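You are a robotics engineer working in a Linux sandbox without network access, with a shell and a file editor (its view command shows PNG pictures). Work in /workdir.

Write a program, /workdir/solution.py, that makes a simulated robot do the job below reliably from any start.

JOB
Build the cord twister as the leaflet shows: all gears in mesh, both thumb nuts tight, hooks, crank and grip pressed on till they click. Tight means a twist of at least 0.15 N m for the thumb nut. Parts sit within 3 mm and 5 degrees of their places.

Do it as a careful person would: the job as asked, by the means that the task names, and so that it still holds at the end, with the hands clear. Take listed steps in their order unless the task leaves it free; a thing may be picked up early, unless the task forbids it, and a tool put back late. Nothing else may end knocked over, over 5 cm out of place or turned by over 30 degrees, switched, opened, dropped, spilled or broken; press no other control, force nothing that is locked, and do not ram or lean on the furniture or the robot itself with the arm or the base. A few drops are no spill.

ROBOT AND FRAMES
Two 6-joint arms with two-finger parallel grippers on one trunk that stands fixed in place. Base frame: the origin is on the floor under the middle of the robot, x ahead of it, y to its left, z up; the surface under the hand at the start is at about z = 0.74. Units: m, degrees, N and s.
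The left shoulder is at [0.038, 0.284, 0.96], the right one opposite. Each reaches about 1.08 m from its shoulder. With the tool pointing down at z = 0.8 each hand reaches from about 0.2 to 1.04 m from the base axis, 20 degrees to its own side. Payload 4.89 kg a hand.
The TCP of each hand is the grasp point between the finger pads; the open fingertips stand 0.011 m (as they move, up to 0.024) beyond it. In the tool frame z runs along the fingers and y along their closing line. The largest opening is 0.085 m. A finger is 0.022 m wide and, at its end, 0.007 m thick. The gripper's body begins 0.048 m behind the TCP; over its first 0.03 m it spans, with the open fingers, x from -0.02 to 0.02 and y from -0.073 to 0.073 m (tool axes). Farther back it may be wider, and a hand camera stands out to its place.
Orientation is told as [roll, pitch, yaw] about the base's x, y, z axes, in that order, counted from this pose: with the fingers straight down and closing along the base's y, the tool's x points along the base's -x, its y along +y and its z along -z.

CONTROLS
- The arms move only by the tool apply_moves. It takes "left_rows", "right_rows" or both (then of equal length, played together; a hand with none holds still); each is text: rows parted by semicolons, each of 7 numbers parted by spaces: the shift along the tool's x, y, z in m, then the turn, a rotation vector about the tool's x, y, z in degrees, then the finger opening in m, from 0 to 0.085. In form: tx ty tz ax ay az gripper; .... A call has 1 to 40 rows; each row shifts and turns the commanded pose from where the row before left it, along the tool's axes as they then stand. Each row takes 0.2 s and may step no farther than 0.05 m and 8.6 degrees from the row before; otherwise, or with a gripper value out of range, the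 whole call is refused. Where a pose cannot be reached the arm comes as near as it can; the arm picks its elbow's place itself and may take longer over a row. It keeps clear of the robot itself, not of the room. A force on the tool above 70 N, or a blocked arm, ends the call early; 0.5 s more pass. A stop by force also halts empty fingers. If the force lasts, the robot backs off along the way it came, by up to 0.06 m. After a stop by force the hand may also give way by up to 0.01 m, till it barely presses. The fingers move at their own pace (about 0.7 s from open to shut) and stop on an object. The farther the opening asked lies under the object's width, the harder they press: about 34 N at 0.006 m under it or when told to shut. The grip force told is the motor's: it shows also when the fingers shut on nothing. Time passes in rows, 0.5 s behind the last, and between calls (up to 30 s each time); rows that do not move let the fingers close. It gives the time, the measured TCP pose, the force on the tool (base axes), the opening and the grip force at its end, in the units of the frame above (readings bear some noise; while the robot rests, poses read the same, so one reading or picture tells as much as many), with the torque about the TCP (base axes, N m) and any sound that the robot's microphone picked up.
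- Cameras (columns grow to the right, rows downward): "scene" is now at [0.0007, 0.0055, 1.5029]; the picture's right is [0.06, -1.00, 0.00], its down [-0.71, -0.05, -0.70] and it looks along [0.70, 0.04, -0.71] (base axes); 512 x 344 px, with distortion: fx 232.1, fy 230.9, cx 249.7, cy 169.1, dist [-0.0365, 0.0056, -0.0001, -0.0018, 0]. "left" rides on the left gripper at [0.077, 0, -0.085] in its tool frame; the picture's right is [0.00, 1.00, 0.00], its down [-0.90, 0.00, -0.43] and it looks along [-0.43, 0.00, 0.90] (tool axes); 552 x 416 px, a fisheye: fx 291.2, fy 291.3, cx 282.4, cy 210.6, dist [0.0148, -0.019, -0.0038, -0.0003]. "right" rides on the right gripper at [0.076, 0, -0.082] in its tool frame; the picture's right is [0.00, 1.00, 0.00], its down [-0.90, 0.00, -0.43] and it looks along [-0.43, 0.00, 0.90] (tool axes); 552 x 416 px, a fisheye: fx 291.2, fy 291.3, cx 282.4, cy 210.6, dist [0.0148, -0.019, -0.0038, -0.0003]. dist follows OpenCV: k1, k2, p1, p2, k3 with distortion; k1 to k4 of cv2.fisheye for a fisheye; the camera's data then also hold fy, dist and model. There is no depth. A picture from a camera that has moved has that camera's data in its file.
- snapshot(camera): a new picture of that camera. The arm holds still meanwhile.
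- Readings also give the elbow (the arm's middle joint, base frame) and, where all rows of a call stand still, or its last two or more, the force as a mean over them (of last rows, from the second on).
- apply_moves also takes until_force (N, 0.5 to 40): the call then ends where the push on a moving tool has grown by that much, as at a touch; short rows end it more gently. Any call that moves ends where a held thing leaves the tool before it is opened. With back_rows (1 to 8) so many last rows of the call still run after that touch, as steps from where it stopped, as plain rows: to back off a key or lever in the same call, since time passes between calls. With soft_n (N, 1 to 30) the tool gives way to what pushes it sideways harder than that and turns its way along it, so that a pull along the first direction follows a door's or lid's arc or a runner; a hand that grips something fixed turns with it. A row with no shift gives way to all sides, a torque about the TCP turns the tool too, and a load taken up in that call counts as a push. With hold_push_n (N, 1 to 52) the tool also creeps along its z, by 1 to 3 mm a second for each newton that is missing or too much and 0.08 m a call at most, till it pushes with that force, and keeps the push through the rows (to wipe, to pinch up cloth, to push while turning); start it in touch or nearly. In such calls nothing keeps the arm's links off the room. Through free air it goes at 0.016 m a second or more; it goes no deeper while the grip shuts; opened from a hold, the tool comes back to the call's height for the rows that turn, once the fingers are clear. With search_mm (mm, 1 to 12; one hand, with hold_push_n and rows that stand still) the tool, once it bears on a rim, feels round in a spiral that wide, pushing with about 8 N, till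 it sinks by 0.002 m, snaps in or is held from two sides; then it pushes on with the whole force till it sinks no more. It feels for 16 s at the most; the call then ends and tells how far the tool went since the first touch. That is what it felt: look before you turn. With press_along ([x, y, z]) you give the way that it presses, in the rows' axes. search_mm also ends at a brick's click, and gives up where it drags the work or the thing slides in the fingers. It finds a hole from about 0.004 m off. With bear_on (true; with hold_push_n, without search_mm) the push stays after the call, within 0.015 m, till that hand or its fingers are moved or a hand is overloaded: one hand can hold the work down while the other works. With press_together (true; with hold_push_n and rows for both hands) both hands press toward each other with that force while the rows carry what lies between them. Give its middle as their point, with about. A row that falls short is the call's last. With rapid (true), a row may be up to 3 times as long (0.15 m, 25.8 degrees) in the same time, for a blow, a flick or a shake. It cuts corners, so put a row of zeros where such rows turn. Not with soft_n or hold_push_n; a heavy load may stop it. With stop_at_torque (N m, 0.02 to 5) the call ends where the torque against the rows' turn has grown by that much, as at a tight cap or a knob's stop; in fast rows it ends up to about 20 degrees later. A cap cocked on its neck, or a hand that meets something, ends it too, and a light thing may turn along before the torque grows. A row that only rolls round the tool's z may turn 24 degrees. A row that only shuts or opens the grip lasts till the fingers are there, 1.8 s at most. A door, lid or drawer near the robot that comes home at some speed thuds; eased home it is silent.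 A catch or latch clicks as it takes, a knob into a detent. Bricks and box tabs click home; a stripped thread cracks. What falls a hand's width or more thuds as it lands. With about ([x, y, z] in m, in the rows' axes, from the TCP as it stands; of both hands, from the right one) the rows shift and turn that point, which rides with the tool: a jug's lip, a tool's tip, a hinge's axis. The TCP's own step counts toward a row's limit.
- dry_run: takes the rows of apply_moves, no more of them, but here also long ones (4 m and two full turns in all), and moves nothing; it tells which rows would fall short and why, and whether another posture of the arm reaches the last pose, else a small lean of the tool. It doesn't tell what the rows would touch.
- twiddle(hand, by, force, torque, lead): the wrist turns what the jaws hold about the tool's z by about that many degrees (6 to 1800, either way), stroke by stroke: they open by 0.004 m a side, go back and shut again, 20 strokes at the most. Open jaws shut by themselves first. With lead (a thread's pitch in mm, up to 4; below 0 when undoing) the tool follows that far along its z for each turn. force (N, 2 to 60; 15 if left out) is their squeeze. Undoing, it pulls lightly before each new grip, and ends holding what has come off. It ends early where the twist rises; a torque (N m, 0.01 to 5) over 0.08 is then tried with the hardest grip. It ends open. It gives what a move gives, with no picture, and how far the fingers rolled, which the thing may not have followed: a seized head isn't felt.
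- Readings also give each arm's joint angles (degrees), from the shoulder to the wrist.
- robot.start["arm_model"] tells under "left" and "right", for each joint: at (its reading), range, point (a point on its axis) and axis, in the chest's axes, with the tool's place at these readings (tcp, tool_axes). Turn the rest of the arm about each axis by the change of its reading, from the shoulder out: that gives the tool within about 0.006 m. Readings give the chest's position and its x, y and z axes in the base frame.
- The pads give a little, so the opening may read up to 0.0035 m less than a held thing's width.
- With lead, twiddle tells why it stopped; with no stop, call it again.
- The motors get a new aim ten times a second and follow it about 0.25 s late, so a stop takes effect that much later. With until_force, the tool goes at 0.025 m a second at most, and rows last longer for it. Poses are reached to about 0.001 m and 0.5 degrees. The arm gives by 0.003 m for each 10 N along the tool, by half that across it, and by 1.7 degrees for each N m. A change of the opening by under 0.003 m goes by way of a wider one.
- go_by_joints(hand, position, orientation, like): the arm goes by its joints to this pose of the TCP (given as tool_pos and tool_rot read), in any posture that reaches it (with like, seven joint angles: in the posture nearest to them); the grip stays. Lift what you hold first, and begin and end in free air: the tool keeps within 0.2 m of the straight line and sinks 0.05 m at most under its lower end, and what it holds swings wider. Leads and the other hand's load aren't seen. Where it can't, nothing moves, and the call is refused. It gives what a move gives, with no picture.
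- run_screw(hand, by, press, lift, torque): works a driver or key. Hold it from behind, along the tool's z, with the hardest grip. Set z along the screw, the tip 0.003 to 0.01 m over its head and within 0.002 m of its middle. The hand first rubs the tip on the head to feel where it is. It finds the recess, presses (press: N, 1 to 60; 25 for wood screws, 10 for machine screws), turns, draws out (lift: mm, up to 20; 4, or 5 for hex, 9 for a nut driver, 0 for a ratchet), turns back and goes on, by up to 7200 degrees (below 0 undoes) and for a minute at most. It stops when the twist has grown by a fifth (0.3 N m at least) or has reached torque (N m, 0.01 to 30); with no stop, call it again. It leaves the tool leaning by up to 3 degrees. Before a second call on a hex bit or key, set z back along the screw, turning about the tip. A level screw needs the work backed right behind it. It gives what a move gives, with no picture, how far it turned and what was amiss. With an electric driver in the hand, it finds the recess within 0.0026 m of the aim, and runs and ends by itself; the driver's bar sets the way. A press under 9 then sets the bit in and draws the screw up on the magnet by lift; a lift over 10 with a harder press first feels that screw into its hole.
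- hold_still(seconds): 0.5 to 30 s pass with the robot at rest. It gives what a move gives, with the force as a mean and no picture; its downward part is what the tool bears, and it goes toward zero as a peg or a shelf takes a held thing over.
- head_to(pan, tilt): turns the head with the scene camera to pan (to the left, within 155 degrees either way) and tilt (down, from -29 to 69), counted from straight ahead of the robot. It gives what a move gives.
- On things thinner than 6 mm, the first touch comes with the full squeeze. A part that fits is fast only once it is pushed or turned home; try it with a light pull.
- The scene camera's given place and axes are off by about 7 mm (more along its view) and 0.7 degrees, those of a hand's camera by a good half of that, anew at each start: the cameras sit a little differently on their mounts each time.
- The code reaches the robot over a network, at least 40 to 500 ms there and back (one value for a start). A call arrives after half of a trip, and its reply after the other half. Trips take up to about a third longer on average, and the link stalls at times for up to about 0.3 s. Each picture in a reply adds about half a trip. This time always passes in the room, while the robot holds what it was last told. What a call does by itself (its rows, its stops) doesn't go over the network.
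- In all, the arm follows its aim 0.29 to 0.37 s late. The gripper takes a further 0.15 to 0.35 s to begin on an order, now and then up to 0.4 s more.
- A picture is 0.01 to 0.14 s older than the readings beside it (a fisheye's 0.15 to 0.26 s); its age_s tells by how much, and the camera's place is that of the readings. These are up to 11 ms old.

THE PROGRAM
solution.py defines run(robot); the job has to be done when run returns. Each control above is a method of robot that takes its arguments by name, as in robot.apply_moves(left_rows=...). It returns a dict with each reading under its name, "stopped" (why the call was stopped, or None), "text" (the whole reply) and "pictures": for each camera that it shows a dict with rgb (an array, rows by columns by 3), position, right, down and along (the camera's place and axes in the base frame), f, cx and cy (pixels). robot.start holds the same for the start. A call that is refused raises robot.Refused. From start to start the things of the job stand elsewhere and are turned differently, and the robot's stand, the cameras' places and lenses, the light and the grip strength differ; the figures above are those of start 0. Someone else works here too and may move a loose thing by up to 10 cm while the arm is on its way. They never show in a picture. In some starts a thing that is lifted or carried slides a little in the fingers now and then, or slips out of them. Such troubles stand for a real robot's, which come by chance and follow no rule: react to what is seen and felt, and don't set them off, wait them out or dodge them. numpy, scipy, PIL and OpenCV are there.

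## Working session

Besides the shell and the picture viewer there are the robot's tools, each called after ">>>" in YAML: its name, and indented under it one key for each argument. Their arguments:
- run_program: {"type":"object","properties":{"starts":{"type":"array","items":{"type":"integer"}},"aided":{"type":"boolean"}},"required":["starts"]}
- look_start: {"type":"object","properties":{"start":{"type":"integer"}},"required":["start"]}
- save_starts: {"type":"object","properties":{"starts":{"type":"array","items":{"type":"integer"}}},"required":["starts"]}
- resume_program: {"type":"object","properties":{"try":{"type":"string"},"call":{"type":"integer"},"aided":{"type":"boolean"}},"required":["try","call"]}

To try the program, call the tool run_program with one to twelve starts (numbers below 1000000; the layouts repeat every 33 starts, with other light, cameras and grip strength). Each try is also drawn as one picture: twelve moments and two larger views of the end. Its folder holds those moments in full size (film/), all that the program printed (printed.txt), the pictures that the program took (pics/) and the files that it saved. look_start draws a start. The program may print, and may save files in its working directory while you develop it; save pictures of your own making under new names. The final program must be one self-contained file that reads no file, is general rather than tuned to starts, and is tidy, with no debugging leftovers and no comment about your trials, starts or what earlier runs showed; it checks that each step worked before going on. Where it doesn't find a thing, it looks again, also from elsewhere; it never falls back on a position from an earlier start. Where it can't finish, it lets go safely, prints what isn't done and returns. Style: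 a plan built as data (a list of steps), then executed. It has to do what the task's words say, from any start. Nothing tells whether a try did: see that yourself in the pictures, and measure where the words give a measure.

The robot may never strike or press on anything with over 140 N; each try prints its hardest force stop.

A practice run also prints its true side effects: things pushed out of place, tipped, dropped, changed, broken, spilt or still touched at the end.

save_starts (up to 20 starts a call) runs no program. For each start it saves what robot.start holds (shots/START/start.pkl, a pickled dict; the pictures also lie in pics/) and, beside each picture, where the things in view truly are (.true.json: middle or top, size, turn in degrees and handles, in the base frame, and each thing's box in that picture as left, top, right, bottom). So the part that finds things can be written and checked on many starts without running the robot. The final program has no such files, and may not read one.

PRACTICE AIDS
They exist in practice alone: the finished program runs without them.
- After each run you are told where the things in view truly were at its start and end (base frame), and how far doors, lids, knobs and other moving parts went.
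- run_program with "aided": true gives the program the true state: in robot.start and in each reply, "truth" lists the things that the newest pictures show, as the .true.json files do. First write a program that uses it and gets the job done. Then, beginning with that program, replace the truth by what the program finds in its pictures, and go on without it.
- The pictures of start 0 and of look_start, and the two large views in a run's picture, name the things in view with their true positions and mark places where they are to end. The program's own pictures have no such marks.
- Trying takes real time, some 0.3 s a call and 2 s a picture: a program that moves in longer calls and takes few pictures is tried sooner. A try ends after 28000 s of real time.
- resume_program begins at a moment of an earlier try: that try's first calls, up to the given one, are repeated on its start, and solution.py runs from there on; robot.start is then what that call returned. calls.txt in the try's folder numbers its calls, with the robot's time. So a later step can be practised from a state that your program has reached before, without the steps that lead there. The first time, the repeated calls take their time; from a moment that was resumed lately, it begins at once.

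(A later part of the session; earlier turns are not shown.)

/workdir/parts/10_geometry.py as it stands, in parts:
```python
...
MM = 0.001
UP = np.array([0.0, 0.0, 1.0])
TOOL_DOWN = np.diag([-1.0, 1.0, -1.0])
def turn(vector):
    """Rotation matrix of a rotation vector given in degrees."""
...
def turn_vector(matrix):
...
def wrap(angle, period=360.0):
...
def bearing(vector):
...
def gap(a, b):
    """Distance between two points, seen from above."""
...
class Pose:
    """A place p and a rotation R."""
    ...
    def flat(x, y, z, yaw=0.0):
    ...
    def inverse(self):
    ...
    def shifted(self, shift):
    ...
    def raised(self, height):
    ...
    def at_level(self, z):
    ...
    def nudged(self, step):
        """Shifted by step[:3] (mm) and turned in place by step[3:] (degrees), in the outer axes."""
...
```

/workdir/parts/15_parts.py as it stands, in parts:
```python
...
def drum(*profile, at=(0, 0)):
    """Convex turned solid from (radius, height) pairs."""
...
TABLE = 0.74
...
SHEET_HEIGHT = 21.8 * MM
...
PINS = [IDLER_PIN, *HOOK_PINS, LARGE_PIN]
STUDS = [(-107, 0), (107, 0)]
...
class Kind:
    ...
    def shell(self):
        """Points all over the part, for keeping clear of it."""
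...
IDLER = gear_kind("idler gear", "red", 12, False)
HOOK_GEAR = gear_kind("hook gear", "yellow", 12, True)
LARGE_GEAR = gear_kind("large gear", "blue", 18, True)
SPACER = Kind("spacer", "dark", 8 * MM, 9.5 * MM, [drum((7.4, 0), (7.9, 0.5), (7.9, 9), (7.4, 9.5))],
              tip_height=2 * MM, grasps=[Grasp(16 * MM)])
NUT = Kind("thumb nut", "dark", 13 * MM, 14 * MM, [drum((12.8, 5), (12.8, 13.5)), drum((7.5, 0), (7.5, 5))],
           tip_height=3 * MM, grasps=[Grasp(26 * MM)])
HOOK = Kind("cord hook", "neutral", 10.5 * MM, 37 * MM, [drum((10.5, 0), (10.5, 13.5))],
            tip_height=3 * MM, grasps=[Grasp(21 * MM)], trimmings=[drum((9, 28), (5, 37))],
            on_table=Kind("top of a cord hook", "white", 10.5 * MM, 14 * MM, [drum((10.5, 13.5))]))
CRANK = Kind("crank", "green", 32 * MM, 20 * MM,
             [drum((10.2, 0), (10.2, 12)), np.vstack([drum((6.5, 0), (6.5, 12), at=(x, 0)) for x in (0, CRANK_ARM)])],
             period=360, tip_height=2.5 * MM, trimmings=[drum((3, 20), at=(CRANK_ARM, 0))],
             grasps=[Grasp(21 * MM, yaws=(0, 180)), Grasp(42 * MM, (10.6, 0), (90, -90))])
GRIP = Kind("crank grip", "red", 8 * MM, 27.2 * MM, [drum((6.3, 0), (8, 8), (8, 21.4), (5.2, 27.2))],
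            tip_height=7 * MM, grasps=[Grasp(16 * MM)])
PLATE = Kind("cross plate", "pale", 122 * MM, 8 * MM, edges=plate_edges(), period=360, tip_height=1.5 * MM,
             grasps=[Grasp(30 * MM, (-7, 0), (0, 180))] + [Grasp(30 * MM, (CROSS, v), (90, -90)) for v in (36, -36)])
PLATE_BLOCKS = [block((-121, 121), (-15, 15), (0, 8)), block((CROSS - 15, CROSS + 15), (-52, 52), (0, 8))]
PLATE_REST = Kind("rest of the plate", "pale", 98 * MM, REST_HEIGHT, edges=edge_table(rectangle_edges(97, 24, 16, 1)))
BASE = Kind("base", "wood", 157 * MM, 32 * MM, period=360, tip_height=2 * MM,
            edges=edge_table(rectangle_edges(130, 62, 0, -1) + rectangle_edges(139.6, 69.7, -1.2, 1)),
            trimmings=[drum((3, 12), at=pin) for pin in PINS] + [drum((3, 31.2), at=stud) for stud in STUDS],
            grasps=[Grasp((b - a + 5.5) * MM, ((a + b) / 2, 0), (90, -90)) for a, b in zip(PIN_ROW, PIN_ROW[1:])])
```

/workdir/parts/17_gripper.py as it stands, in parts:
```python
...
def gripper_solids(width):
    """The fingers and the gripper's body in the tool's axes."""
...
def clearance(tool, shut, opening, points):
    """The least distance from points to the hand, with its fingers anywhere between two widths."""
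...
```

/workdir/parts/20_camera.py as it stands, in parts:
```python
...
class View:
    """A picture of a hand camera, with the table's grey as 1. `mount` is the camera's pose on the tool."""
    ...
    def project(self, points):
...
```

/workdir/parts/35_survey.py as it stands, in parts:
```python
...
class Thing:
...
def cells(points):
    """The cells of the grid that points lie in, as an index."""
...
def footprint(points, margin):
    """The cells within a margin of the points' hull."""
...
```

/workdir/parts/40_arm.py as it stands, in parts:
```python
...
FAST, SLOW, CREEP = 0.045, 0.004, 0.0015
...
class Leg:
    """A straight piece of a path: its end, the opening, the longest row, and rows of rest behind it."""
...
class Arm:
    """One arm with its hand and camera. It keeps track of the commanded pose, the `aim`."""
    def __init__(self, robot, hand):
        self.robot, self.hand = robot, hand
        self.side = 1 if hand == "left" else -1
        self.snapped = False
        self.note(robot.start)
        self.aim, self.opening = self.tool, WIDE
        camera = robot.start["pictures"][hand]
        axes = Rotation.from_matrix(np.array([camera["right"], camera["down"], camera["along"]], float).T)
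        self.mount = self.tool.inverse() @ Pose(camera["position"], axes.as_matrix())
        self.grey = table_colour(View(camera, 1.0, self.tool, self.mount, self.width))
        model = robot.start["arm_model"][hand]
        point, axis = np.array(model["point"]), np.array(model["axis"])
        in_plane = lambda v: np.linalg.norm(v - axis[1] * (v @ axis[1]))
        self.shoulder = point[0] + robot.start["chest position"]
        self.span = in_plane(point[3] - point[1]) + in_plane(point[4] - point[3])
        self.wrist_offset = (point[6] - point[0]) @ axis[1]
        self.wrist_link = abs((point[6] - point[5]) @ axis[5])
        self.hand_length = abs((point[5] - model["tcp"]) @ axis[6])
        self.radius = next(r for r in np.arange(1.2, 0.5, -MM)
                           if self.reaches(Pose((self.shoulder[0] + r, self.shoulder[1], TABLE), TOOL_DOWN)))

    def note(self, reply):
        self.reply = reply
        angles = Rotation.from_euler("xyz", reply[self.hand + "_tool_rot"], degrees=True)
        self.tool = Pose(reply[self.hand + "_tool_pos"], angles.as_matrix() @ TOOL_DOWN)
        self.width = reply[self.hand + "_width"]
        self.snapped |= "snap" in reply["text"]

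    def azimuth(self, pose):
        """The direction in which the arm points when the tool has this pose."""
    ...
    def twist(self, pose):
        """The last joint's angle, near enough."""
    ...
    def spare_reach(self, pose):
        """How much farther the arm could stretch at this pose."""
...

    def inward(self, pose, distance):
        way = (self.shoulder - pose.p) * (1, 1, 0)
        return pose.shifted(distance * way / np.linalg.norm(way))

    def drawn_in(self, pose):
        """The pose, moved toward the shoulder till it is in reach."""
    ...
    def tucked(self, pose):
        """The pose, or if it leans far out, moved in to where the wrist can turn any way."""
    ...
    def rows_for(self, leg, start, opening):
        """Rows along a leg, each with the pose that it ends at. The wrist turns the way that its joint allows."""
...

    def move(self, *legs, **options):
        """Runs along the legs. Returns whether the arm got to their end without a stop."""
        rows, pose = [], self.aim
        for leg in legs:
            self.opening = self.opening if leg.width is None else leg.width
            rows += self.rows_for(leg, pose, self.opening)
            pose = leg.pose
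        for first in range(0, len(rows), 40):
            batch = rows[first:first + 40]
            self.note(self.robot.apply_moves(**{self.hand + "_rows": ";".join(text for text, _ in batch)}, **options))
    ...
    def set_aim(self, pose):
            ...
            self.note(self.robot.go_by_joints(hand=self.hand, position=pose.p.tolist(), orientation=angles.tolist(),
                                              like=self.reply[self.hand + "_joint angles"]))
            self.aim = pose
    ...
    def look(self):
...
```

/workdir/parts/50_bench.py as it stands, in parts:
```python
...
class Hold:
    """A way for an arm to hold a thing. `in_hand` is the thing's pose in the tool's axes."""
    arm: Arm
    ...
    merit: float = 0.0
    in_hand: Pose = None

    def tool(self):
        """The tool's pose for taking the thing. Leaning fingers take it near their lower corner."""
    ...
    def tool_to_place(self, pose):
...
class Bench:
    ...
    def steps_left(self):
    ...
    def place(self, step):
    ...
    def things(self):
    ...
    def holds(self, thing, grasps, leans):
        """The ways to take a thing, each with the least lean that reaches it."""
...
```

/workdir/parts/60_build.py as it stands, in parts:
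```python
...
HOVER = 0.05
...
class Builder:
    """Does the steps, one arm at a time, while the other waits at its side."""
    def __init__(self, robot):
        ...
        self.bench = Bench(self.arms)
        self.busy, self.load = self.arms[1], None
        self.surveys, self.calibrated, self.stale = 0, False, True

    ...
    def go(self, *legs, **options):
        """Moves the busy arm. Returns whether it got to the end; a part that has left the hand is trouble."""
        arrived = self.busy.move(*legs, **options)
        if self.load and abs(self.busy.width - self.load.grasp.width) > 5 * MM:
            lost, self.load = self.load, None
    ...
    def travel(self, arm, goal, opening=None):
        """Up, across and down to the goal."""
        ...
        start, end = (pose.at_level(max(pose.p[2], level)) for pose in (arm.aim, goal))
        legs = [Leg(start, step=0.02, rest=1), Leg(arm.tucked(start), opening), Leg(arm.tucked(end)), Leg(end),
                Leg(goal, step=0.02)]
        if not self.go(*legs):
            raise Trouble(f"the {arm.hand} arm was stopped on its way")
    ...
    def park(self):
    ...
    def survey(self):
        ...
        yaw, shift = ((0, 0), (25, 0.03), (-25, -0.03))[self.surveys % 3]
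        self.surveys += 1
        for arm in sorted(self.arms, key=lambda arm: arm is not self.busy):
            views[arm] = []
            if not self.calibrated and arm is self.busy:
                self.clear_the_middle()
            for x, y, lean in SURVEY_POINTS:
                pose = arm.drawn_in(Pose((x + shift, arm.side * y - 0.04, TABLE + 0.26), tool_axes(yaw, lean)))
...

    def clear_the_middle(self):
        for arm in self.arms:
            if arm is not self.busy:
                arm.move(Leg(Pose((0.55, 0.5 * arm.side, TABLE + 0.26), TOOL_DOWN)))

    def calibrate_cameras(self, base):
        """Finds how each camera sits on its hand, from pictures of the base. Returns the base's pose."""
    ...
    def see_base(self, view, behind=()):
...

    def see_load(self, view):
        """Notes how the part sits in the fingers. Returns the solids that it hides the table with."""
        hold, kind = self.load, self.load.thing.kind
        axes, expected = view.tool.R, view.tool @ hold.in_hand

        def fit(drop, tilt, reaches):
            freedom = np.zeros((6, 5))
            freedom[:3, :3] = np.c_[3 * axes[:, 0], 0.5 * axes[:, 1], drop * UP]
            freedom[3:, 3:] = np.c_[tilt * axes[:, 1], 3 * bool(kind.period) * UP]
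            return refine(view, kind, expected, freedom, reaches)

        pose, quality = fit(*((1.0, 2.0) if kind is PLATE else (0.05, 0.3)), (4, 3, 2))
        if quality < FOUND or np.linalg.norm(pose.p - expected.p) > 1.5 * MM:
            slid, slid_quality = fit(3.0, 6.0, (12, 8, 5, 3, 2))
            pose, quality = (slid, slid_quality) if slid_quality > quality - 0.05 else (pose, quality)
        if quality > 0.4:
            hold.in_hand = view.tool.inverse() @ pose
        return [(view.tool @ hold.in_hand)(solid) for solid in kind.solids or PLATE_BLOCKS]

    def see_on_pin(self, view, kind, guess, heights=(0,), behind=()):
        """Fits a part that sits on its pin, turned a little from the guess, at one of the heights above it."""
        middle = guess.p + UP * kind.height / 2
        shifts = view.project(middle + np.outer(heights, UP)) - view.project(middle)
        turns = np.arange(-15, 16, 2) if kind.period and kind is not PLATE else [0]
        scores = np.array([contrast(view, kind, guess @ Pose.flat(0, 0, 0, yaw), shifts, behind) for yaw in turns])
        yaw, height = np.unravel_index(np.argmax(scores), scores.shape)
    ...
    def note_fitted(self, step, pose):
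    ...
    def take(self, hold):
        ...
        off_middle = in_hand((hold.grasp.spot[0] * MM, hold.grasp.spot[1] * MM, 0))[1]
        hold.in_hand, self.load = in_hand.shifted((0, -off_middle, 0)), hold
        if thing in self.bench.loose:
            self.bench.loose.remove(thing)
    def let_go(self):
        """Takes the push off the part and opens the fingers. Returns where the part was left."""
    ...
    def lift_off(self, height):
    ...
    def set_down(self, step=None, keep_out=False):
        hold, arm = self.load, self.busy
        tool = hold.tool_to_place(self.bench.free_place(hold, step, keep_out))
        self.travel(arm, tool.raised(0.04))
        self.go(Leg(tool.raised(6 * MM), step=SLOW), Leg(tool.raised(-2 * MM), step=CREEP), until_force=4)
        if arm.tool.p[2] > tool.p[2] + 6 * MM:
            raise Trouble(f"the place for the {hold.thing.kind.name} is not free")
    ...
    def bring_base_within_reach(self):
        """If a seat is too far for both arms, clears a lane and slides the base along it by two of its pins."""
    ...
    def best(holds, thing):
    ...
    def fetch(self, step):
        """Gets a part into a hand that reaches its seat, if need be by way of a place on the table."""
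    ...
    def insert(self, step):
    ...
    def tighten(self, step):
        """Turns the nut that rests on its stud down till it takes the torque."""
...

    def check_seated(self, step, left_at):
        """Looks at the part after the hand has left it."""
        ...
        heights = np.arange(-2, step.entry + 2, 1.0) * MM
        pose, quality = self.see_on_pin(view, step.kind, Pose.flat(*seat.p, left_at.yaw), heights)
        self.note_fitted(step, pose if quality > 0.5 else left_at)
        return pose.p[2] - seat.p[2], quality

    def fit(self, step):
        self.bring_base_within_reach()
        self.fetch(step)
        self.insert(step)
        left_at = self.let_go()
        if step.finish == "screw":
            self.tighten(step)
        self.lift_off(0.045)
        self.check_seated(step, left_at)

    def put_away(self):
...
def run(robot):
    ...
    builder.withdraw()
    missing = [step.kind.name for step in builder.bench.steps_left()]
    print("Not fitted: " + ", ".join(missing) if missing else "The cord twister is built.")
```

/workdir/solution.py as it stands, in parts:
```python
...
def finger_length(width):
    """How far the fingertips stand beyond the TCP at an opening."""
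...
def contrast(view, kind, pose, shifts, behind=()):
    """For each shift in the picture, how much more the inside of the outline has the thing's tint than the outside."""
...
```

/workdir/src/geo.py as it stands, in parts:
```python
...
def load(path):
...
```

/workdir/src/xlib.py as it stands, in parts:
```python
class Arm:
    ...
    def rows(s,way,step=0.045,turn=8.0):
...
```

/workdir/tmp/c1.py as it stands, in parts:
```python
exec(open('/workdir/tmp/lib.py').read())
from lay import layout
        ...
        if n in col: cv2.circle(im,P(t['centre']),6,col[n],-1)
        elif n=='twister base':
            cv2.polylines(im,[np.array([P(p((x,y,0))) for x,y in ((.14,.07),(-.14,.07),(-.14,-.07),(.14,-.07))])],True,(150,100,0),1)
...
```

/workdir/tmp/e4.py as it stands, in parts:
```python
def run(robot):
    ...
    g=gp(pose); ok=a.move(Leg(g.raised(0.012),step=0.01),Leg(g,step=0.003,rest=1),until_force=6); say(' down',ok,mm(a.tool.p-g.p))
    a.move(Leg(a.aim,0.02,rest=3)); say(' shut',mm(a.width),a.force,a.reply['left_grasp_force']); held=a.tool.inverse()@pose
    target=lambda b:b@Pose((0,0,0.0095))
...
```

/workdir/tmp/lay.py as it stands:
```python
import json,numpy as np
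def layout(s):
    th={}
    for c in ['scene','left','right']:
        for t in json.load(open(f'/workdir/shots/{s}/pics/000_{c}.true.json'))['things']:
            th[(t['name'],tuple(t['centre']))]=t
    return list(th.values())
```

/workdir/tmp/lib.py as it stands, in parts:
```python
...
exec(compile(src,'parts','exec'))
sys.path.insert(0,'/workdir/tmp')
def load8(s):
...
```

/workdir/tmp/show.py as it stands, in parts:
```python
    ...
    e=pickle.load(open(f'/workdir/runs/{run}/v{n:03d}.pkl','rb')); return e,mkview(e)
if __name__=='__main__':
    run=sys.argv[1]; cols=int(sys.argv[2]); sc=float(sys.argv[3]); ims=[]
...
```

```bash
cd /workdir; cat > tmp/ed.py <<'E'
def sub(f,a,b):
    f='/workdir/parts/'+f if not f.startswith('/') else f
    s=open(f).read(); assert s.count(a)==1,(f,a,s.count(a)); open(f,'w').write(s.replace(a,b))
E
python3 - <<'E'
import sys; sys.path.insert(0,'/workdir/tmp')
from ed import sub
sub('40_arm.py','''self.snapped |= "snap" in reply["text"]''','''self.snapped |= any(line.startswith("heard") and "snap" in line for line in reply["text"].splitlines())''')
f='60_build.py'
sub(f,'''abs(self.busy.width - self.load.grasp.width)''','''abs(self.load.arm.width - self.load.grasp.width)''')
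sub(f,'''        hold, arm = self.load, self.busy
        tool = hold.tool_to_place(self.bench.free''','''        hold, arm = self.load, self.load.arm
        tool = hold.tool_to_place(self.bench.free''')
sub(f,'''            if not self.calibrated and arm is self.busy:
                self.clear_the_middle()
''','')
sub(f,'''    def clear_the_middle(self):
        for arm in self.arms:
            if arm is not self.busy:
                arm.move(Leg(Pose((0.55, 0.5 * arm.side, TABLE + 0.26), TOOL_DOWN)))

''','')
sub(f,'''        self.busy, self.load = self.arms[1], None
''','''        self.busy, self.load, self.done = self.arms[0], None, []
''')
sub(f,'''        self.surveys += 1
''','''        if not self.surveys:
            self.park()
            self.busy = self.arms[1]
        self.surveys += 1
''')
sub(f,'''    def check_seated(self, step, left_at):''','''    def check_seated(self, step):''')
sub(f,'''        pose, quality = self.see_on_pin(view, step.kind, Pose.flat(*seat.p, left_at.yaw), heights)
        self.note_fitted(step, pose if quality > 0.5 else left_at)
        return pose.p[2] - seat.p[2], quality

    def fit(self, step):
        self.bring_base_within_reach()
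        self.fetch(step)
        self.insert(step)
        left_at = self.let_go()
        if step.finish == "screw":
            self.tighten(step)
        self.lift_off(0.045)
        self.check_seated(step, left_at)
''','''        pose, quality = self.see_on_pin(view, step.kind, self.bench.place(step), heights)
        if quality > 0.5:
            self.note_fitted(step, pose)
        return pose.p[2] - seat.p[2], quality

    def come_back(self, step):
        """Brings open fingers round a part that is on its seat already."""
        part = Thing(step.kind, self.bench.place(step))
        hold = self.best(self.bench.holds(part, step.kind.grasps[:1], [0]), part)
        self.travel(hold.arm, hold.tool().raised(HOVER), hold.grasp.width + LEAVE_GAP)
        self.see_base(hold.arm.look())
        part.pose = self.bench.place(step)
        self.go(Leg(hold.tool().raised(3 * MM), step=SLOW), until_force=6)

    def fit(self, step):
        if step in self.bench.fitted:
            self.come_back(step)
        else:
            self.bring_base_within_reach()
            self.fetch(step)
            self.insert(step)
            self.note_fitted(step, self.let_go())
        if step.finish == "screw":
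            self.tighten(step)
        self.lift_off(0.045)
        self.check_seated(step)
        self.done.append(step)
''')
sub(f,'''[step.kind.name for step in builder.bench.steps_left()]''','''[step.kind.name for step in PLAN if step not in builder.done]''')
E
cat > tmp/mock.py <<'E'
# a kinematic stand-in with drawn pictures, to shake out logic errors
exec(open('/workdir/tmp/lib.py').read())
from lay import layout
import copy,time,io,contextlib
np.set_printoptions(precision=3,suppress=True,linewidth=200)
KINDS={k.name:k for k in (IDLER,HOOK_GEAR,LARGE_GEAR,SPACER,NUT,HOOK,CRANK,GRIP,PLATE)}
COL={IDLER:(170,30,35),HOOK_GEAR:(200,160,25),LARGE_GEAR:(30,70,160),SPACER:(30,30,32),NUT:(38,38,40),HOOK:(150,150,150),CRANK:(35,120,55),GRIP:(170,30,35),PLATE:(200,180,135)}
class Refused(Exception): pass
class Mock:
    Refused=Refused
    def __init__(s,n,events=()):
        s.rng=np.random.default_rng(n); st=pickle.load(open(f'/workdir/shots/{n}/start.pkl','rb')); s.start=st; s.t=0; s.calls=0; s.notes=[]; s.events=list(events); s.n=n
        s.things=[]; s.on={}; s.turns={}
        for t in layout(n):
            p=Pose.flat(*t['centre'][:2],TABLE,t['yaw'])
            if t['name']=='twister base': s.base=Thing(BASE,p.raised(SHEET_HEIGHT))
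            elif t['name']=='cross plate': s.things.append(Thing(PLATE,p.raised(.016))); s.rest=Thing(PLATE_REST,p)
            else: s.things.append(Thing(KINDS[t['name']],p))
        for k in KINDS.values():
            while sum(t.kind is k for t in s.things)<sum(x.kind is k for x in PLAN):
                p=Pose.flat(s.rng.uniform(.6,1.0),s.rng.uniform(-.55,.05),TABLE,s.rng.uniform(0,360))
                if s.free(p.p,.05): s.things.append(Thing(k,p))
        s.front=min(.575,min(t.pose.p[0] for t in s.things)-.01)
        s.geo={h:Arm(s,h) for h in ('left','right')}
        s.cmd={h:a.tool for h,a in s.geo.items()}; s.tool=dict(s.cmd); s.w={h:.085 for h in s.geo}; s.held={h:None for h in s.geo}
        s.mount={h:a.mount.nudged(s.rng.normal(0,1,6)*(2,2,4,.3,.3,.3)) for h,a in s.geo.items()}
        s.rays={}; s.minclear=(1,None); s.picks=0; s.shots=0
        for h in s.geo: st['pictures'][h]['rgb']=s.render(h)
    def free(s,p,m,skip=None):
        return not footprint(s.base.shell(),m)[cells(p)] and all(np.linalg.norm(t.shell()[:,:2]-p[:2],axis=1).min()>m for t in s.things+[s.rest] if t is not skip)
    def render(s,h):
        pic=s.start['pictures'][h]; big=dict(pic); big.update(rgb=np.zeros((2,2,3)),f=pic['f']*2,fy=pic['fy']*2,cx=pic['cx']*2+.5,cy=pic['cy']*2+.5)
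        v=View(big,1,s.tool[h],s.mount[h],s.w[h]); H,W=pic['rgb'].shape[:2]; im=np.full((2*H,2*W,3),(175,160,140),np.uint8)
        def poly(corners,c):
            pts=np.vstack([np.linspace(a,b,40) for a,b in zip(corners,np.roll(corners,-1,0))]); cv2.fillPoly(im,[np.round(v.project(pts)*16).astype(np.int32)],c,shift=4)
        def solid(p,c): cv2.fillConvexPoly(im,cv2.convexHull(np.round(v.project(p)*16).astype(np.int32)),c,shift=4)
        rect=lambda a,b,z,u=0:np.array([(u+a,b,z),(u-a,b,z),(u-a,-b,z),(u+a,-b,z)])*MM
        def box(pose,a,b,z0,z1,c,u=0):
            lo,hi=pose(rect(a,b,z0,u)),pose(rect(a,b,z1,u))
            for k in range(4): poly(np.array([lo[k-1],lo[k],hi[k],hi[k-1]]),c)
            poly(hi,c)
        poly(np.array([(s.front,-.7,TABLE),(1.3,-.7,TABLE),(1.3,.6,TABLE),(s.front,.6,TABLE)]),(126,128,131))
        box(s.rest.pose,95,22,0,16,(170,150,115))
        b=s.base.pose; box(b,139.6,69.7,-21.8,-1.2,(180,140,95)); poly(b(rect(130,62,0)),(140,140,141))
        for pin in PINS+STUDS: solid(b(drum((2.7,0),(2.7,12 if pin in PINS else 31),at=pin)),(95,95,95))
        held=[x[0] for x in s.held.values() if x]
        for t in sorted(s.things,key=lambda t:(t in held,round(t.pose.p[2],3),-np.linalg.norm(t.pose.p-v.eye.p))):
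            if t.kind is PLATE:
                under=im.copy(); box(t.pose,121,15,0,8,COL[PLATE]); box(t.pose,15,52,0,8,COL[PLATE],25)
                for pin in PINS+STUDS: solid(t.pose(drum((8.55 if pin in PINS else 3.45,8),at=pin)),(110,105,95))
            else:
                for x in t.kind.solids: solid(t.pose(x),COL[t.kind])
                if t.kind is HOOK: solid(t.pose(drum((10.5,13.5))),(205,205,205))
        for x in gripper_solids(s.w[h]): solid(s.tool[h](x),(45,43,42))
        im=cv2.GaussianBlur(cv2.resize(im,(W,H),interpolation=cv2.INTER_AREA),(0,0),.6)
        return np.clip(im+s.rng.normal(0,1.5,im.shape),0,255).astype(np.uint8)
    def reply(s,stopped=None,text=''):
        s.calls+=1; s.t+=.8; r=dict(stopped=stopped,text=text,time_s=s.t)
        for h in s.geo:
            r[h+'_tool_pos']=s.tool[h].p.copy(); r[h+'_tool_rot']=Rotation.from_matrix(s.tool[h].R@TOOL_DOWN).as_euler('xyz',degrees=True); r[h+'_width']=s.w[h]; r[h+'_joint angles']=[0]*7; r[h+'_force']=[0,0,0]; r[h+'_grasp_force']=0
        return r
    def snapshot(s,camera):
        s.shots+=1; r=s.reply(); r['pictures']={camera:dict(s.start['pictures'][camera],rgb=s.render(camera))}; return r
    def seat(s,st): return s.base.pose((*(np.array(st.spot)*MM),st.level*MM)) if st.kind is not GRIP else [t for t in s.things if t.kind is CRANK][0].pose((.025,0,.012))
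    def floor(s,t):
        if t.kind is BASE: return t.pose.p[2],None
        for st in PLAN:
            if st.kind is t.kind and st not in s.on and gap(s.seat(st),t.pose.p)<.008:
                z=s.seat(st)[2]
                return (z+(THREAD_START if st.kind is NUT else 0),st) if gap(s.seat(st),t.pose.p)<.0009 else (z+st.entry*MM,None)
        return (TABLE+.016 if t.kind is PLATE and gap(t.pose.p,s.rest.pose.p)<.02 else TABLE),None
    def shift_base(s,new):
        d=new@s.base.pose.inverse(); s.base.pose=new
        for t in s.on.values(): t.pose=d@t.pose
    def put(s,h,pose):
        s.cmd[h]=pose; s.tool[h]=pose; force=0; sound=''
        if s.held[h]:
            t,ih=s.held[h]; p=pose@ih
            if t is s.base: s.shift_base(Pose.flat(*p.p[:2],TABLE+SHEET_HEIGHT,p.yaw))
            else:
                before=t.pose.p[2]; t.pose=p; z,st=s.floor(t); d=z-p.p[2]
                if 0<d<.006: s.tool[h]=pose.raised(d); t.pose=p.raised(d); force=d*3300
                if st and st.finish=='click' and before-z>.001>=t.pose.p[2]-z: sound='heard: snap'
        own=s.held[h][0] if s.held[h] else None; tool=s.tool[h]
        for t in s.things+[s.base,s.rest]:
            if t is own or gap(t.pose.p,tool.p)>.25: continue
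            c=clearance(tool,s.w[h],s.w[h],t.shell())
            inside=gap(t.pose.p,tool((0,0,.024)))<.02 or t.kind in (PLATE,BASE) and c>-.004
            if c<.001 and not inside: s.notes.append(f'call {s.calls}: hand {c*1000:.1f} from {t.kind.name}')
            if own and t is not s.base and t not in s.on.values() and not (own.kind is PLATE and t is s.rest) and not (own is s.base and t in s.on.values()):
                a,b=own.shell()[::3],t.shell()[::3]
                if a[:,2].min()-(.02 if own is s.base else 0)<b[:,2].max() and np.linalg.norm(a[:,None,:2]-b[None,:,:2],axis=2).min()<.004: s.notes.append(f'call {s.calls}: {own.kind.name} hits {t.kind.name}')
        o='left' if h=='right' else 'right'
        if gap(tool.p,s.tool[o].p)<.25: s.notes.append(f'call {s.calls}: hands near')
        return force,sound
    def grip(s,h,w):
        if s.held[h]:
            if w>s.w[h]+.001:
                t=s.held[h][0]; s.held[h]=None; s.w[h]=w
                if t is not s.base:
                    z,st=s.floor(t)
                    if t.pose.p[2]-z>.002: s.notes.append(f'{t.kind.name} dropped {t.pose.p[2]-z:.3f}')
                    t.pose=Pose.flat(*t.pose.p[:2],z,t.pose.yaw)
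                    if st:
                        s.on[st]=t
                        if st.mate and st.kind.period:
                            m=s.on[st.mate]; ph=bearing(t.pose.p-m.pose.p); na,nb=360/m.kind.period,360/t.kind.period
                            e=wrap(ph+180-(180-na*(ph-m.pose.yaw))/nb-t.pose.yaw,t.kind.period)
                            if abs(e)>3: s.notes.append(f'mesh off {e:.1f}')
                        if st.kind.period==360 and abs(wrap(t.pose.yaw-s.base.pose.yaw))>1: s.notes.append(f'{st.kind.name} yaw off')
            return
        if w<s.w[h]:
            for t in s.things+[s.base]:
                for g in t.kind.grasps:
                    q=s.tool[h].inverse()(t.pose((g.spot[0]*MM,g.spot[1]*MM,t.kind.tip_height)))
                    if abs(q[0])<.011 and abs(q[1])<.006 and abs(q[2]-.024)<.006 and w<g.width<s.w[h] and t not in s.on.values():
                        s.held[h]=(t,(s.tool[h].inverse()@t.pose).shifted((0,-q[1],0))); s.w[h]=g.width; s.picks+=1; return
        s.w[h]=w
    def happen(s,h):
        for e in list(s.events):
            if e(s,h): s.events.remove(e)
    def apply_moves(s,left_rows=None,right_rows=None,until_force=None,hold_push_n=None,search_mm=None):
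        h='left' if left_rows else 'right'; rows=np.array([r.split() for r in (left_rows or right_rows).split(';')],float); text=''
        if len(rows)>40 or np.linalg.norm(rows[:,:3],axis=1).max()>.05 or np.linalg.norm(rows[:,3:6],axis=1).max()>8.6 or rows[:,6].max()>.085: raise Refused('rows')
        if hold_push_n:
            t=s.held[h][0]; st=min((x for x in PLAN if x.kind is t.kind),key=lambda x:gap(s.seat(x),t.pose.p)); d=s.seat(st)-t.pose.p; s.t+=5; s.notes.append('search' if search_mm else 'push')
            if search_mm and gap(d,(0,0))<.004: text=s.put(h,s.tool[h].shifted(d+UP*THREAD_START*(st.kind is NUT)))[1]
            s.cmd[h]=s.tool[h]; return s.reply('sank',text)
        for r in rows:
            pose=s.cmd[h]@Pose(r[:3],turn(r[3:6])); s.t+=max(.2,np.linalg.norm(r[:3])/.025 if until_force else 0)
            if s.geo[h].spare_reach(pose)<0 or abs(s.geo[h].twist(pose))>175: s.notes.append(f'call {s.calls}: short {pose.p} {s.geo[h].twist(pose):.0f}'); return s.reply(None,'falls short')
            f,snd=s.put(h,pose); text+=snd; s.grip(h,r[6]); s.happen(h)
            if until_force and f>until_force: s.cmd[h]=s.tool[h]; return s.reply('force',text)
        return s.reply(None,text)
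    def go_by_joints(s,hand,position,orientation,like):
        pose=Pose(position,Rotation.from_euler('xyz',orientation,degrees=True).as_matrix()@TOOL_DOWN)
        if s.geo[hand].spare_reach(pose)<0: s.notes.append('gbj refused'); raise Refused('reach')
        s.put(hand,pose); s.t+=.4; return s.reply()
    def twiddle(s,hand,by,force,torque,lead):
        t=min((t for t in s.things if t.kind is NUT),key=lambda t:gap(t.pose.p,s.tool[hand].p)); s.t+=66; s.w[hand]=.039
        if gap(t.pose.p,s.tool[hand].p)>.01: s.w[hand]=0; return s.reply('the grip shut on nothing')
        z=s.base.pose.p[2]+.0175; t.pose=t.pose.at_level(max(z,t.pose.p[2]-.0025))
        return s.reply('the twist at the wrist rose to the torque asked for' if t.pose.p[2]<=z+1e-6 else None)
def mover(kind,dist=.08):
    def e(s,h):
        for t in ([s.base] if kind is BASE else s.things):
            if t.kind is kind and t not in s.on.values() and not s.held[h] and gap(t.pose.p,s.tool[h].p)<.05 and s.tool[h].p[2]<.89 and s.picks>0 or t is s.base and s.picks==4:
                for _ in range(200):
                    a=s.rng.uniform(0,7); p=t.pose.shifted(dist*np.array([math.cos(a),math.sin(a),0]))
                    if kind is BASE:
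                        if not any(footprint(p(BASE.shell()),.01)[cells(x.shell())].any() for x in s.things+[s.rest] if x not in s.on.values() and x.pose.p[2]<.76): s.shift_base(p); return True
                    elif s.free(p.p,.04,t) and .59<p.p[0]<1.02: t.pose=p; return True
                return True
    return e
def slipper(kind,out):
    def e(s,h):
        if s.held[h] and s.held[h][0].kind is kind and s.held[h][0].pose.p[2]>.785:
            t,ih=s.held[h]
            if out: s.held[h]=None; s.w[h]=0; t.pose=Pose.flat(*t.pose.p[:2]+.01,TABLE,t.pose.yaw)
            else: s.held[h]=(t,Pose((.002,0,.003))@Pose((0,0,.02),turn((0,4,0)))@Pose((0,0,-.02))@ih)
            return True
    return e
if __name__=='__main__':
    ev=os.environ.get('EV') if (os:=__import__('os')) else None
    for n in map(int,sys.argv[1:]):
        t0=time.time(); m=Mock(n,eval(ev) if ev else ()); b0=m.base.pose.p.copy()
        try: run(m)
        except Exception:
            import traceback; traceback.print_exc()
        seen=[]; [seen.append(x) for x in m.notes if x.split(':')[-1][:6]+x[-8:] not in [y.split(':')[-1][:6]+y[-8:] for y in seen] or ':' not in x]
        print(f'== {n}: on {len(m.on)} picks {m.picks} shots {m.shots} calls {m.calls} sim {m.t:.0f} base moved {m.base.pose.p[:2]-b0[:2]} cpu {time.time()-t0:.0f}',seen[:14],flush=True)
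E
export OMP_NUM_THREADS=1 OPENBLAS_NUM_THREADS=1; (timeout 500 python3 tmp/mock.py 0 > tmp/o1.txt 2>&1 &) ; timeout 500 python3 tmp/mock.py 12; cat tmp/o1.txt
```

```text
The cord twister is built.
== 12: on 17 picks 21 shots 95 calls 435 sim 1196 base moved [-0.12  0.01] cpu 50 ['call 38: short [0.852 0.031 0.871] -88', 'search']
The cord twister is built.
== 0: on 17 picks 18 shots 91 calls 392 sim 1098 base moved [0. 0.] cpu 45 ['search', 'search']
```

```bash
cd /workdir; python3 - <<'E'
import sys; sys.path.insert(0,'/workdir/tmp')
from ed import sub
f='40_arm.py'
s=open('parts/'+f).read()
a=s.index('    def inward(self'); b=s.index('    def move(self')
s=s[:a]+'''    def drawn_in(self, pose, spare=0.015):
        """The pose, moved toward the shoulder as far as it takes to be in reach."""
        for _ in range(3):
            inward = (self.shoulder - pose.p) * (1, 1, 0)
            pose = pose.shifted(max(0.0, spare - self.spare_reach(pose)) * inward / np.linalg.norm(inward))
        return pose

    def way(self, start, leg):
        """Poses along a leg, a row apart and all in reach. The wrist turns the way that its joint allows."""
        yaws = [self.azimuth(pose) + self.twist(pose) for pose in (start, leg.pose)]
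        leans = [turn((0, 0, -yaw)) @ pose.R for yaw, pose in zip(yaws, (start, leg.pose))]
        swing = turn_vector(leans[1] @ leans[0].T)
        angle = abs(yaws[1] - yaws[0]) + np.linalg.norm(swing)
        count = max(1, math.ceil(max(np.linalg.norm(leg.pose.p - start.p) / leg.step, angle / 8.4)))
        while True:
            poses = [self.drawn_in(Pose(start.p + share * (leg.pose.p - start.p),
                                        turn((0, 0, yaws[0] + share * (yaws[1] - yaws[0]))) @ turn(share * swing) @ leans[0]),
                                   0.002) for share in np.arange(1, count + 1) / count]
            if all(np.linalg.norm(a.p - b.p) < 0.0495 for a, b in zip([start] + poses, poses)):
                return poses + poses[-1:] * leg.rest
            count += 1

'''+s[b:]
open('parts/'+f,'w').write(s)
sub(f,'''            rows += self.rows_for(leg, pose, self.opening)
            pose = leg.pose
''','''            for following in self.way(pose, leg):
                step, pose = pose.inverse() @ following, following
                rows.append(("%.6f %.6f %.6f %.4f %.4f %.4f %.4f" % (*step.p, *turn_vector(step.R), self.opening), pose))
''')
sub('60_build.py','''        legs = [Leg(start, step=0.02, rest=1), Leg(arm.tucked(start), opening), Leg(arm.tucked(end)), Leg(end),
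                Leg(goal, step=0.02)]
        if not self.go(*legs):''','''        if not self.go(Leg(start, step=0.02, rest=1), Leg(end, opening, rest=1), Leg(goal, step=0.02)):''')
E
export OMP_NUM_THREADS=1 OPENBLAS_NUM_THREADS=1; (timeout 570 python3 tmp/mock.py 1 2 3 4 5 6 7 8 9 > tmp/o1.txt 2>&1 &) ; timeout 570 python3 tmp/mock.py 10 11 12 13 14 15 16 17 18 19 | grep -v "is built"; cat tmp/o1.txt | grep -v "is built"
```

```text
== 10: on 17 picks 25 shots 98 calls 489 sim 1300 base moved [0. 0.] cpu 52 ['search', 'search', 'search']
== 11: on 17 picks 19 shots 94 calls 418 sim 1150 base moved [0. 0.] cpu 41 ['search', 'search', 'push', 'push', 'search']
crank grip: the crank grip does not go onto its seat
crank grip: the crank grip does not go onto its seat
crank grip: the crank grip does not go onto its seat
crank grip: the crank grip does not go onto its seat
crank grip: the crank grip does not go onto its seat
crank grip: the crank grip does not go onto its seat
crank grip: the crank grip does not go onto its seat
crank grip: the crank grip does not go onto its seat
crank grip: the crank grip does not go onto its seat
crank grip: the crank grip does not go onto its seat
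Not fitted: crank grip
== 12: on 16 picks 30 shots 151 calls 881 sim 2308 base moved [-0.12  0.01] cpu 57 ['search', 'search', 'push', 'push', 'push', 'push', 'push', 'push', 'push', 'push', 'push', 'push', 'push', 'push']
== 13: on 17 picks 18 shots 91 calls 391 sim 1087 base moved [0. 0.] cpu 35 ['search']
== 14: on 17 picks 21 shots 95 calls 442 sim 1186 base moved [0. 0.] cpu 37 ['search', 'search', 'search']
== 15: on 17 picks 20 shots 93 calls 424 sim 1156 base moved [0. 0.] cpu 36 ['search', 'search']
== 16: on 17 picks 19 shots 93 calls 403 sim 1116 base moved [-0.05 -0.01] cpu 34 ['search', 'search']
== 17: on 17 picks 20 shots 93 calls 419 sim 1147 base moved [0. 0.] cpu 35 ['search']
== 18: on 17 picks 19 shots 92 calls 414 sim 1141 base moved [0. 0.] cpu 35 ['search', 'search']
== 19: on 17 picks 19 shots 92 calls 404 sim 1110 base moved [0. 0.] cpu 37 ['search', 'search']
== 1: on 17 picks 19 shots 92 calls 402 sim 1118 base moved [0. 0.] cpu 45 []
== 2: on 17 picks 20 shots 94 calls 417 sim 1136 base moved [-0.09 -0.  ] cpu 42 []
== 3: on 17 picks 23 shots 97 calls 453 sim 1217 base moved [-0.04  0.  ] cpu 39 []
== 4: on 17 picks 22 shots 96 calls 445 sim 1190 base moved [-0.02 -0.  ] cpu 37 []
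== 5: on 17 picks 21 shots 94 calls 426 sim 1153 base moved [0. 0.] cpu 37 ['call 46: hands near']
== 6: on 17 picks 23 shots 97 calls 462 sim 1243 base moved [-0.01 -0.01] cpu 38 ['search']
== 7: on 17 picks 17 shots 90 calls 379 sim 1065 base moved [0. 0.] cpu 33 ['search']
== 8: on 17 picks 20 shots 93 calls 423 sim 1159 base moved [0. 0.] cpu 34 ['search']
cord hook: the cord hook has tipped in the fingers
cord hook: the place for the cord hook is not free
cord hook: the place for the cord hook is not free
cord hook: the place for the cord hook is not free
cord hook: the place for the cord hook is not free
cord hook: the place for the cord hook is not free
cord hook: the place for the cord hook is not free
cord hook: the place for the cord hook is not free
cord hook: the place for the cord hook is not free
cord hook: the place for the cord hook is not free
the place for the cord hook is not free
Not fitted: cord hook, cord hook, cord hook, cord hook, crank, crank grip
== 9: on 11 picks 15 shots 106 calls 454 sim 1227 base moved [0. 0.] cpu 53 ['push', 'push', 'push', 'push']
```

```bash
cd /workdir; python3 - <<'E'
import sys; sys.path.insert(0,'/workdir/tmp')
from ed import sub
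f='60_build.py'
s=open('parts/'+f).read()
a=s.index('    def see_load('); b=s.index('    def see_on_pin(')
s=s[:a]+'''    def see_load(self, view):
        """Notes how the part sits in the fingers. Returns the solids that it hides the table with."""
        hold, kind = self.load, self.load.thing.kind
        axes, expected = view.tool.R, view.tool @ hold.as_taken

        def fit(guess, drop, tilt):
            freedom = np.zeros((6, 5))
            freedom[:3, :3] = np.c_[3 * axes[:, 0], 0.5 * axes[:, 1], drop * UP]
            freedom[3:, 3:] = np.c_[tilt * axes[:, 1], 3 * bool(kind.period) * UP]
            return refine(view, kind, guess, freedom, (4, 3, 2, 2))

        pose, quality = fit(expected, *((1.0, 2.0) if kind is PLATE else (0.05, 0.3)))
        if quality < 0.7 or np.linalg.norm(pose.p - expected.p) > 1.5 * MM:
            middle = view.tool((0, 0, finger_length(view.width)))
            across = np.cross(axes[:, 1], middle - view.eye.p)
            slides = np.outer(np.arange(-10, 10.1, 0.5) * MM, across / np.linalg.norm(across))
            scores = contrast(view, kind, expected, view.project(middle + slides) - view.project(middle))
            slid, slid_quality = fit(expected.shifted(slides[np.argmax(scores)]), 2.0, 5.0)
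            if slid_quality > max(0.7, quality - 0.05) and np.linalg.norm(slid.p - expected.p) > 1.5 * MM:
                pose, quality = slid, slid_quality
        if quality > 0.5:
            hold.in_hand = view.tool.inverse() @ pose
        return [(view.tool @ hold.in_hand)(solid) for solid in kind.solids or PLATE_BLOCKS]

'''+s[b:]
open('parts/'+f,'w').write(s)
sub(f,'''        hold.in_hand, self.load = in_hand.shifted((0, -off_middle, 0)), hold
''','''        hold.in_hand = hold.as_taken = in_hand.shifted((0, -off_middle, 0))
        self.load = hold
''')
sub('50_bench.py','''    in_hand: Pose = None
''','''    in_hand: Pose = None
    as_taken: Pose = None
''')
sub('50_bench.py','''`in_hand` is the thing's pose in the tool's axes."""''','''`in_hand` and `as_taken` are the thing's pose in the tool's axes."""''')
sub(f,'''        self.go(Leg(tool.raised(6 * MM), step=SLOW), Leg(tool.raised(-2 * MM), step=CREEP), until_force=4)
        if arm.tool.p[2] > tool.p[2] + 6 * MM:''','''        self.go(Leg(tool.raised(5 * MM), step=SLOW), Leg(tool.raised(-6 * MM), step=CREEP), until_force=4)
        if arm.tool.p[2] > tool.p[2] + 12 * MM:''')
E
cat > tmp/dev2.py <<'E'


# ---- dev harness
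import pickle, traceback
np.set_printoptions(precision=1,suppress=True,linewidth=200)
LOG=open('log.txt','w',buffering=1)
def mm(v): return np.round(np.array(v)*1000,1)
class Spy:
    def __init__(s,r): s.r=r; s.start=r.start; s.Refused=r.Refused; s.n=0; s.t=0; s.truth=None; s.f=open('texts.txt','w',buffering=1)
    def __getattr__(s,name):
        f=getattr(s.r,name)
        def call(**k):
            s.n+=1
            try: rep=f(**k)
            except s.Refused as e:
                say('REFUSED',name,str(e)[:200]); raise
            s.t=rep.get('time_s',s.t)
            if name!='snapshot':
                left='left_rows' in k or k.get('hand')=='left'
                s.f.write('#%d %s %s\n%s\n\n'%(s.n,name,{a:(b if not a.endswith('rows') else b.count(';')+1) for a,b in k.items() if a!='like'},'\n'.join(l for l in rep['text'].split('\n') if not any(w in l for w in ('joint','elbow','chest','head pan')) and not l.startswith('right_' if left else 'left_'))))
                h='left' if left else 'right'
                odd=[l[:110] for l in rep['text'].split('\n') if l and not l.startswith(('left','right','time','chest','head pan','truth')) and 'changed by as much' not in l]
                if odd: say('   >',odd,np.array(rep[h+'_force']),mm(rep[h+'_width']))
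            else: s.pic=rep['pictures'][k['camera']]; s.truth=rep.get('truth')
            return rep
        return call
SPY=None; BLD=None
def say(*a): print('%4d %4.0f'%(SPY.n,SPY.t),*a,file=LOG)
def pk(p): return None if p is None else (p.p,p.R)
_look=Arm.look
def look(self):
    v=_look(self); b=BLD; import sys
    e=dict(tag=sys._getframe(1).f_code.co_name,hand=self.hand,pic=self.robot.pic,tool=pk(self.tool),aim=pk(self.aim),width=self.width,mount=pk(self.mount),grey=self.grey,truth=self.robot.truth,call=self.robot.n,
           base=b.bench.base and pk(b.bench.base.pose),load=b.load and (b.load.thing.kind.name,pk(b.load.as_taken),pk(b.load.in_hand)),fitted={PLAN.index(k):pk(p) for k,p in b.bench.fitted.items()},step=len(b.done),loose=[(t.kind.name,pk(t.pose)) for t in b.bench.loose])
    pickle.dump(e,open('v%03d.pkl'%self.robot.n,'wb'))
    return v
Arm.look=look
import sys
_refine=refine
def refine(view,kind,guess,*a,**k):
    pose,q=_refine(view,kind,guess,*a,**k); who=sys._getframe(1).f_code.co_name
    if who in ('see_base','fit','see_on_pin'):
        d=(pose.p-guess.p)@(view.tool.R if who=='fit' else np.eye(3))
        say('   ',{'fit':'inhand'}.get(who,who),kind.name,mm(d),'yaw %.1f tilt %.1f q %.2f'%(wrap(pose.yaw-guess.yaw),pose.tilt,q))
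    return pose,q
_locate=locate
def locate(view,kind,guess,*a,**k):
    pose,q=_locate(view,kind,guess,*a,**k)
    if sys._getframe(1).f_code.co_name=='take': say('    sight',kind.name,mm(pose.p-guess.p),'q %.2f'%q)
    return pose,q
_calibrate=calibrate
def calibrate(*a):
    r=_calibrate(*a); say('cal',mm(r[0].p),mm(r[1].p),'%.1f q %.2f'%(r[1].yaw,r[2])); return r
def wrapm(name,before=None,after=None):
    f=getattr(Builder,name)
    def g(self,*a,**k):
        if before: say(*before(self,*a))
        try: r=f(self,*a,**k)
        except Trouble as t:
            if not getattr(t,'said',0): say('TROUBLE',t); t.said=1
            raise
        if after: say(*after(self,r,*a))
        return r
    setattr(Builder,name,g)
wrapm('fit',lambda b,s:('STEP',PLAN.index(s),s.kind.name))
wrapm('survey',None,lambda b,r:('SURVEY',len(b.bench.loose),[(t.kind.name[-5:],int(t.pose.p[0]*1000),int(t.pose.p[1]*1000)) for t in b.bench.loose]))
wrapm('take',lambda b,h:(' take',h.arm.hand,h.thing.kind.name,mm(h.thing.pose.p),'twist %.0f lean %d merit %.1f'%(h.arm.twist(h.tool()),h.lean,h.merit)),lambda b,r,h:('    held',mm(h.in_hand.p),mm(h.arm.width),h.arm.reply[h.arm.hand+'_grasp_force']))
wrapm('set_down',None,lambda b,r,*a:(' set down',mm(b.bench.loose[-1].pose.p)))
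wrapm('lower',None,lambda b,r,s,g:(' lower',r,mm(b.busy.tool.p-g.p),'twist %.0f'%b.busy.twist(g)))
wrapm('check_seated',None,lambda b,r,s:(' seated',r and (mm(r[0]),round(r[1],2))))
wrapm('press',lambda b,f:('    press',f))
_run=run
def run(robot):
    global SPY
    SPY=Spy(robot); init=Builder.__init__
    def init2(self,r):
        global BLD
        init(self,r); BLD=self
    Builder.__init__=init2
    try: _run(SPY)
    except Exception:
        say(traceback.format_exc()); print(traceback.format_exc()[-400:])
    say('END')
E
cat > tmp/mk.sh <<'E'
#!/bin/bash
cd /workdir; if [ "$1" = final ]; then cat parts/*.py > solution.py; else cat parts/*.py tmp/dev2.py > solution.py; fi; python3 -m py_compile solution.py && wc -l solution.py
E
chmod +x tmp/mk.sh; tmp/mk.sh
export OMP_NUM_THREADS=1 OPENBLAS_NUM_THREADS=1; (EV="[mover(HOOK_GEAR),mover(NUT),slipper(LARGE_GEAR,0),slipper(SPACER,1),slipper(HOOK,0)]" timeout 570 python3 tmp/mock.py 9 12 > tmp/o1.txt 2>&1 &) ; mkdir -p /tmp/mk && cd /tmp/mk && cat > t.py <<'E'
import sys; sys.argv=sys.argv[:1]
exec(open('/workdir/tmp/mock.py').read().split("if __name__")[0]); exec(open('/workdir/tmp/dev2.py').read())
m=Mock(12); run(m); print(m.notes)
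E
python3 t.py; head -50 log.txt; sleep 70; cat /workdir/tmp/o1.txt
```

```text
1505 solution.py
crank grip: the crank grip does not go onto its seat
crank grip: the crank grip does not go onto its seat
crank grip: the crank grip does not go onto its seat
crank grip: the crank grip does not go onto its seat
crank grip: the crank grip does not go onto its seat
crank grip: the crank grip does not go onto its seat
crank grip: the crank grip does not go onto its seat
crank grip: the crank grip does not go onto its seat
crank grip: the crank grip does not go onto its seat
crank grip: the crank grip does not go onto its seat
Not fitted: crank grip
['search', 'search', 'push', 'push', 'push', 'push', 'push', 'push', 'push', 'push', 'push', 'push', 'push', 'push', 'push', 'push', 'push', 'push', 'push', 'push', 'push', 'push', 'push', 'push', 'push', 'push', 'push', 'push', 'push', 'push', 'push', 'push', 'push', 'push', 'push', 'push', 'push', 'push', 'push', 'push', 'push', 'push', 'push', 'push', 'push', 'push', 'push', 'push', 'push', 'push', 'push', 'push', 'push', 'push', 'push', 'push', 'push', 'push', 'push', 'push', 'push', 'push', 'push', 'push', 'push', 'push', 'push', 'push', 'push', 'push', 'push', 'push', 'push', 'push', 'push', 'push', 'push', 'push']
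  33   58 cal [ 79.3  -0.7 -82.4] [887.   60.  761.8] 174.0 q 0.99
  46   86 cal [ 80.    2.3 -81.1] [886.9  60.  761.8] 174.1 q 0.99
  46   86 SURVEY 17 [('plate', 959, 318), (' gear', 797, 257), (' gear', 660, 193), (' gear', 729, 188), (' gear', 802, 493), ('pacer', 911, -90), ('pacer', 954, -349), ('b nut', 746, -331), ('b nut', 987, -145), (' hook', 793, -257), (' hook', 860, -162), (' hook', 905, -167), (' hook', 884, -371), ('crank', 671, -340), (' grip', 868, -481), (' gear', 810, 399), (' gear', 710, 321)]
  46   86 STEP 0 idler gear
  46   86  take left base [886.9  60.  761.8] twist -81 lean 0 merit 5.8
  51   98     sight base [ 0. -0.  0.] q 0.98
  54  104     held [ 0.   7.  24.1] 41.5 0
  59  117     see_base base [-0.   0.1  0. ] yaw 0.0 tilt 0.0 q 0.98
  59  117  take left idler gear [797.  257.9 740. ] twist 0 lean 0 merit 10.0
  62  123     sight idler gear [-0.1 -0.   0. ] q 1.00
  65  128     held [ 0.   0.  34.8] 16.0 0
  68  133     inhand idler gear [ 0.1 -0.1 -0. ] yaw -0.1 tilt 0.0 q 1.00
  68  133     see_base base [ 0. -0.  0.] yaw 0.0 tilt 0.0 q 1.00
  71  136     inhand idler gear [ 0.1 -0.1 -0. ] yaw -0.0 tilt 0.0 q 1.00
  71  136     see_base base [ 0. -0.  0.] yaw -0.0 tilt 0.0 q 1.00
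  73  142  lower True [-0.  0.  0.] twist -0
  77  147     see_base base [-0.1  0.1  0. ] yaw 0.0 tilt 0.0 q 1.00
  77  147     see_on_pin idler gear [-0.2  0.1 -0.1] yaw 1.0 tilt 0.0 q 1.00
  77  147  seated (np.float64(0.9), 1.0)
  77  147 STEP 1 hook gear
  77  147  take left hook gear [729.9 189.  740. ] twist 0 lean 0 merit 10.0
  80  152     sight hook gear [ 0.1 -0.   0. ] q 1.00
  83  156     held [-0.   0.  34.8] 16.0 0
  86  161     inhand hook gear [ 0.1 -0.1 -0. ] yaw -0.0 tilt 0.1 q 1.00
  86  161     see_base base [-0.  -0.1  0. ] yaw -0.0 tilt 0.0 q 0.99
  86  161     see_on_pin idler gear [ 0.3 -0.   0. ] yaw 1.0 tilt 0.0 q 1.00
  89  165     inhand hook gear [ 0.1 -0.1 -0. ] yaw -0.0 tilt 0.0 q 1.00
  89  165     see_base base [-0.  0.  0.] yaw -0.0 tilt 0.0 q 1.00
  89  165     see_on_pin idler gear [ 0.3 -0.   0. ] yaw -1.0 tilt 0.0 q 1.00
  91  170  lower True [-0.  0.  0.] twist 4
  95  176     see_base base [0.2 0.  0. ] yaw 0.0 tilt 0.0 q 0.99
  95  176     see_on_pin hook gear [-0.3  0.   0.6] yaw -0.9 tilt 0.0 q 0.96
  95  176  seated (np.float64(0.6), 0.96)
  95  176 STEP 2 hook gear
  95  176  take left hook gear [661. 194. 740.] twist 0 lean 0 merit 10.0
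  98  180     sight hook gear [-0. -0.  0.] q 0.99
 101  185     held [ 0.   0.  34.8] 16.0 0
 104  193     inhand hook gear [ 0.1 -0.1 -0. ] yaw -0.1 tilt 0.2 q 1.00
 104  193     see_base base [-0.1  0.1  0. ] yaw -0.1 tilt 0.0 q 0.99
 104  193     see_on_pin idler gear [ 0.1 -0.   0. ] yaw 1.0 tilt 0.0 q 0.94
 107  196     inhand hook gear [ 0.1 -0.1 -0. ] yaw -0.0 tilt 0.0 q 1.00
 107  196     see_base base [-0.1 -0.   0. ] yaw -0.0 tilt 0.0 q 1.00
 107  196     see_on_pin idler gear [0.1 0.  0. ] yaw 1.0 tilt 0.0 q 0.92
 109  201  lower True [-0. -0.  0.] twist -130
 113  207     see_base base [0.1 0.  0. ] yaw 0.0 tilt 0.0 q 0.99
 113  207     see_on_pin hook gear [ 0.1  0.1 -0.2] yaw 1.0 tilt 0.0 q 0.93
 113  207  seated (np.float64(0.8), 0.93)
 113  207 STEP 3 hook gear
 113  207  take left hook gear [710.9 321.1 740. ] twist 0 lean 0 merit 10.0
 116  214     sight hook gear [ 0.1 -0.2  0. ] q 1.00
hook gear: the hook gear is not where it was
spacer: the spacer slipped from the fingers
thumb nut: the thumb nut is not where it was
The cord twister is built.
== 9: on 17 picks 22 shots 121 calls 510 sim 1304 base moved [0. 0.] cpu 76 ['search']
```

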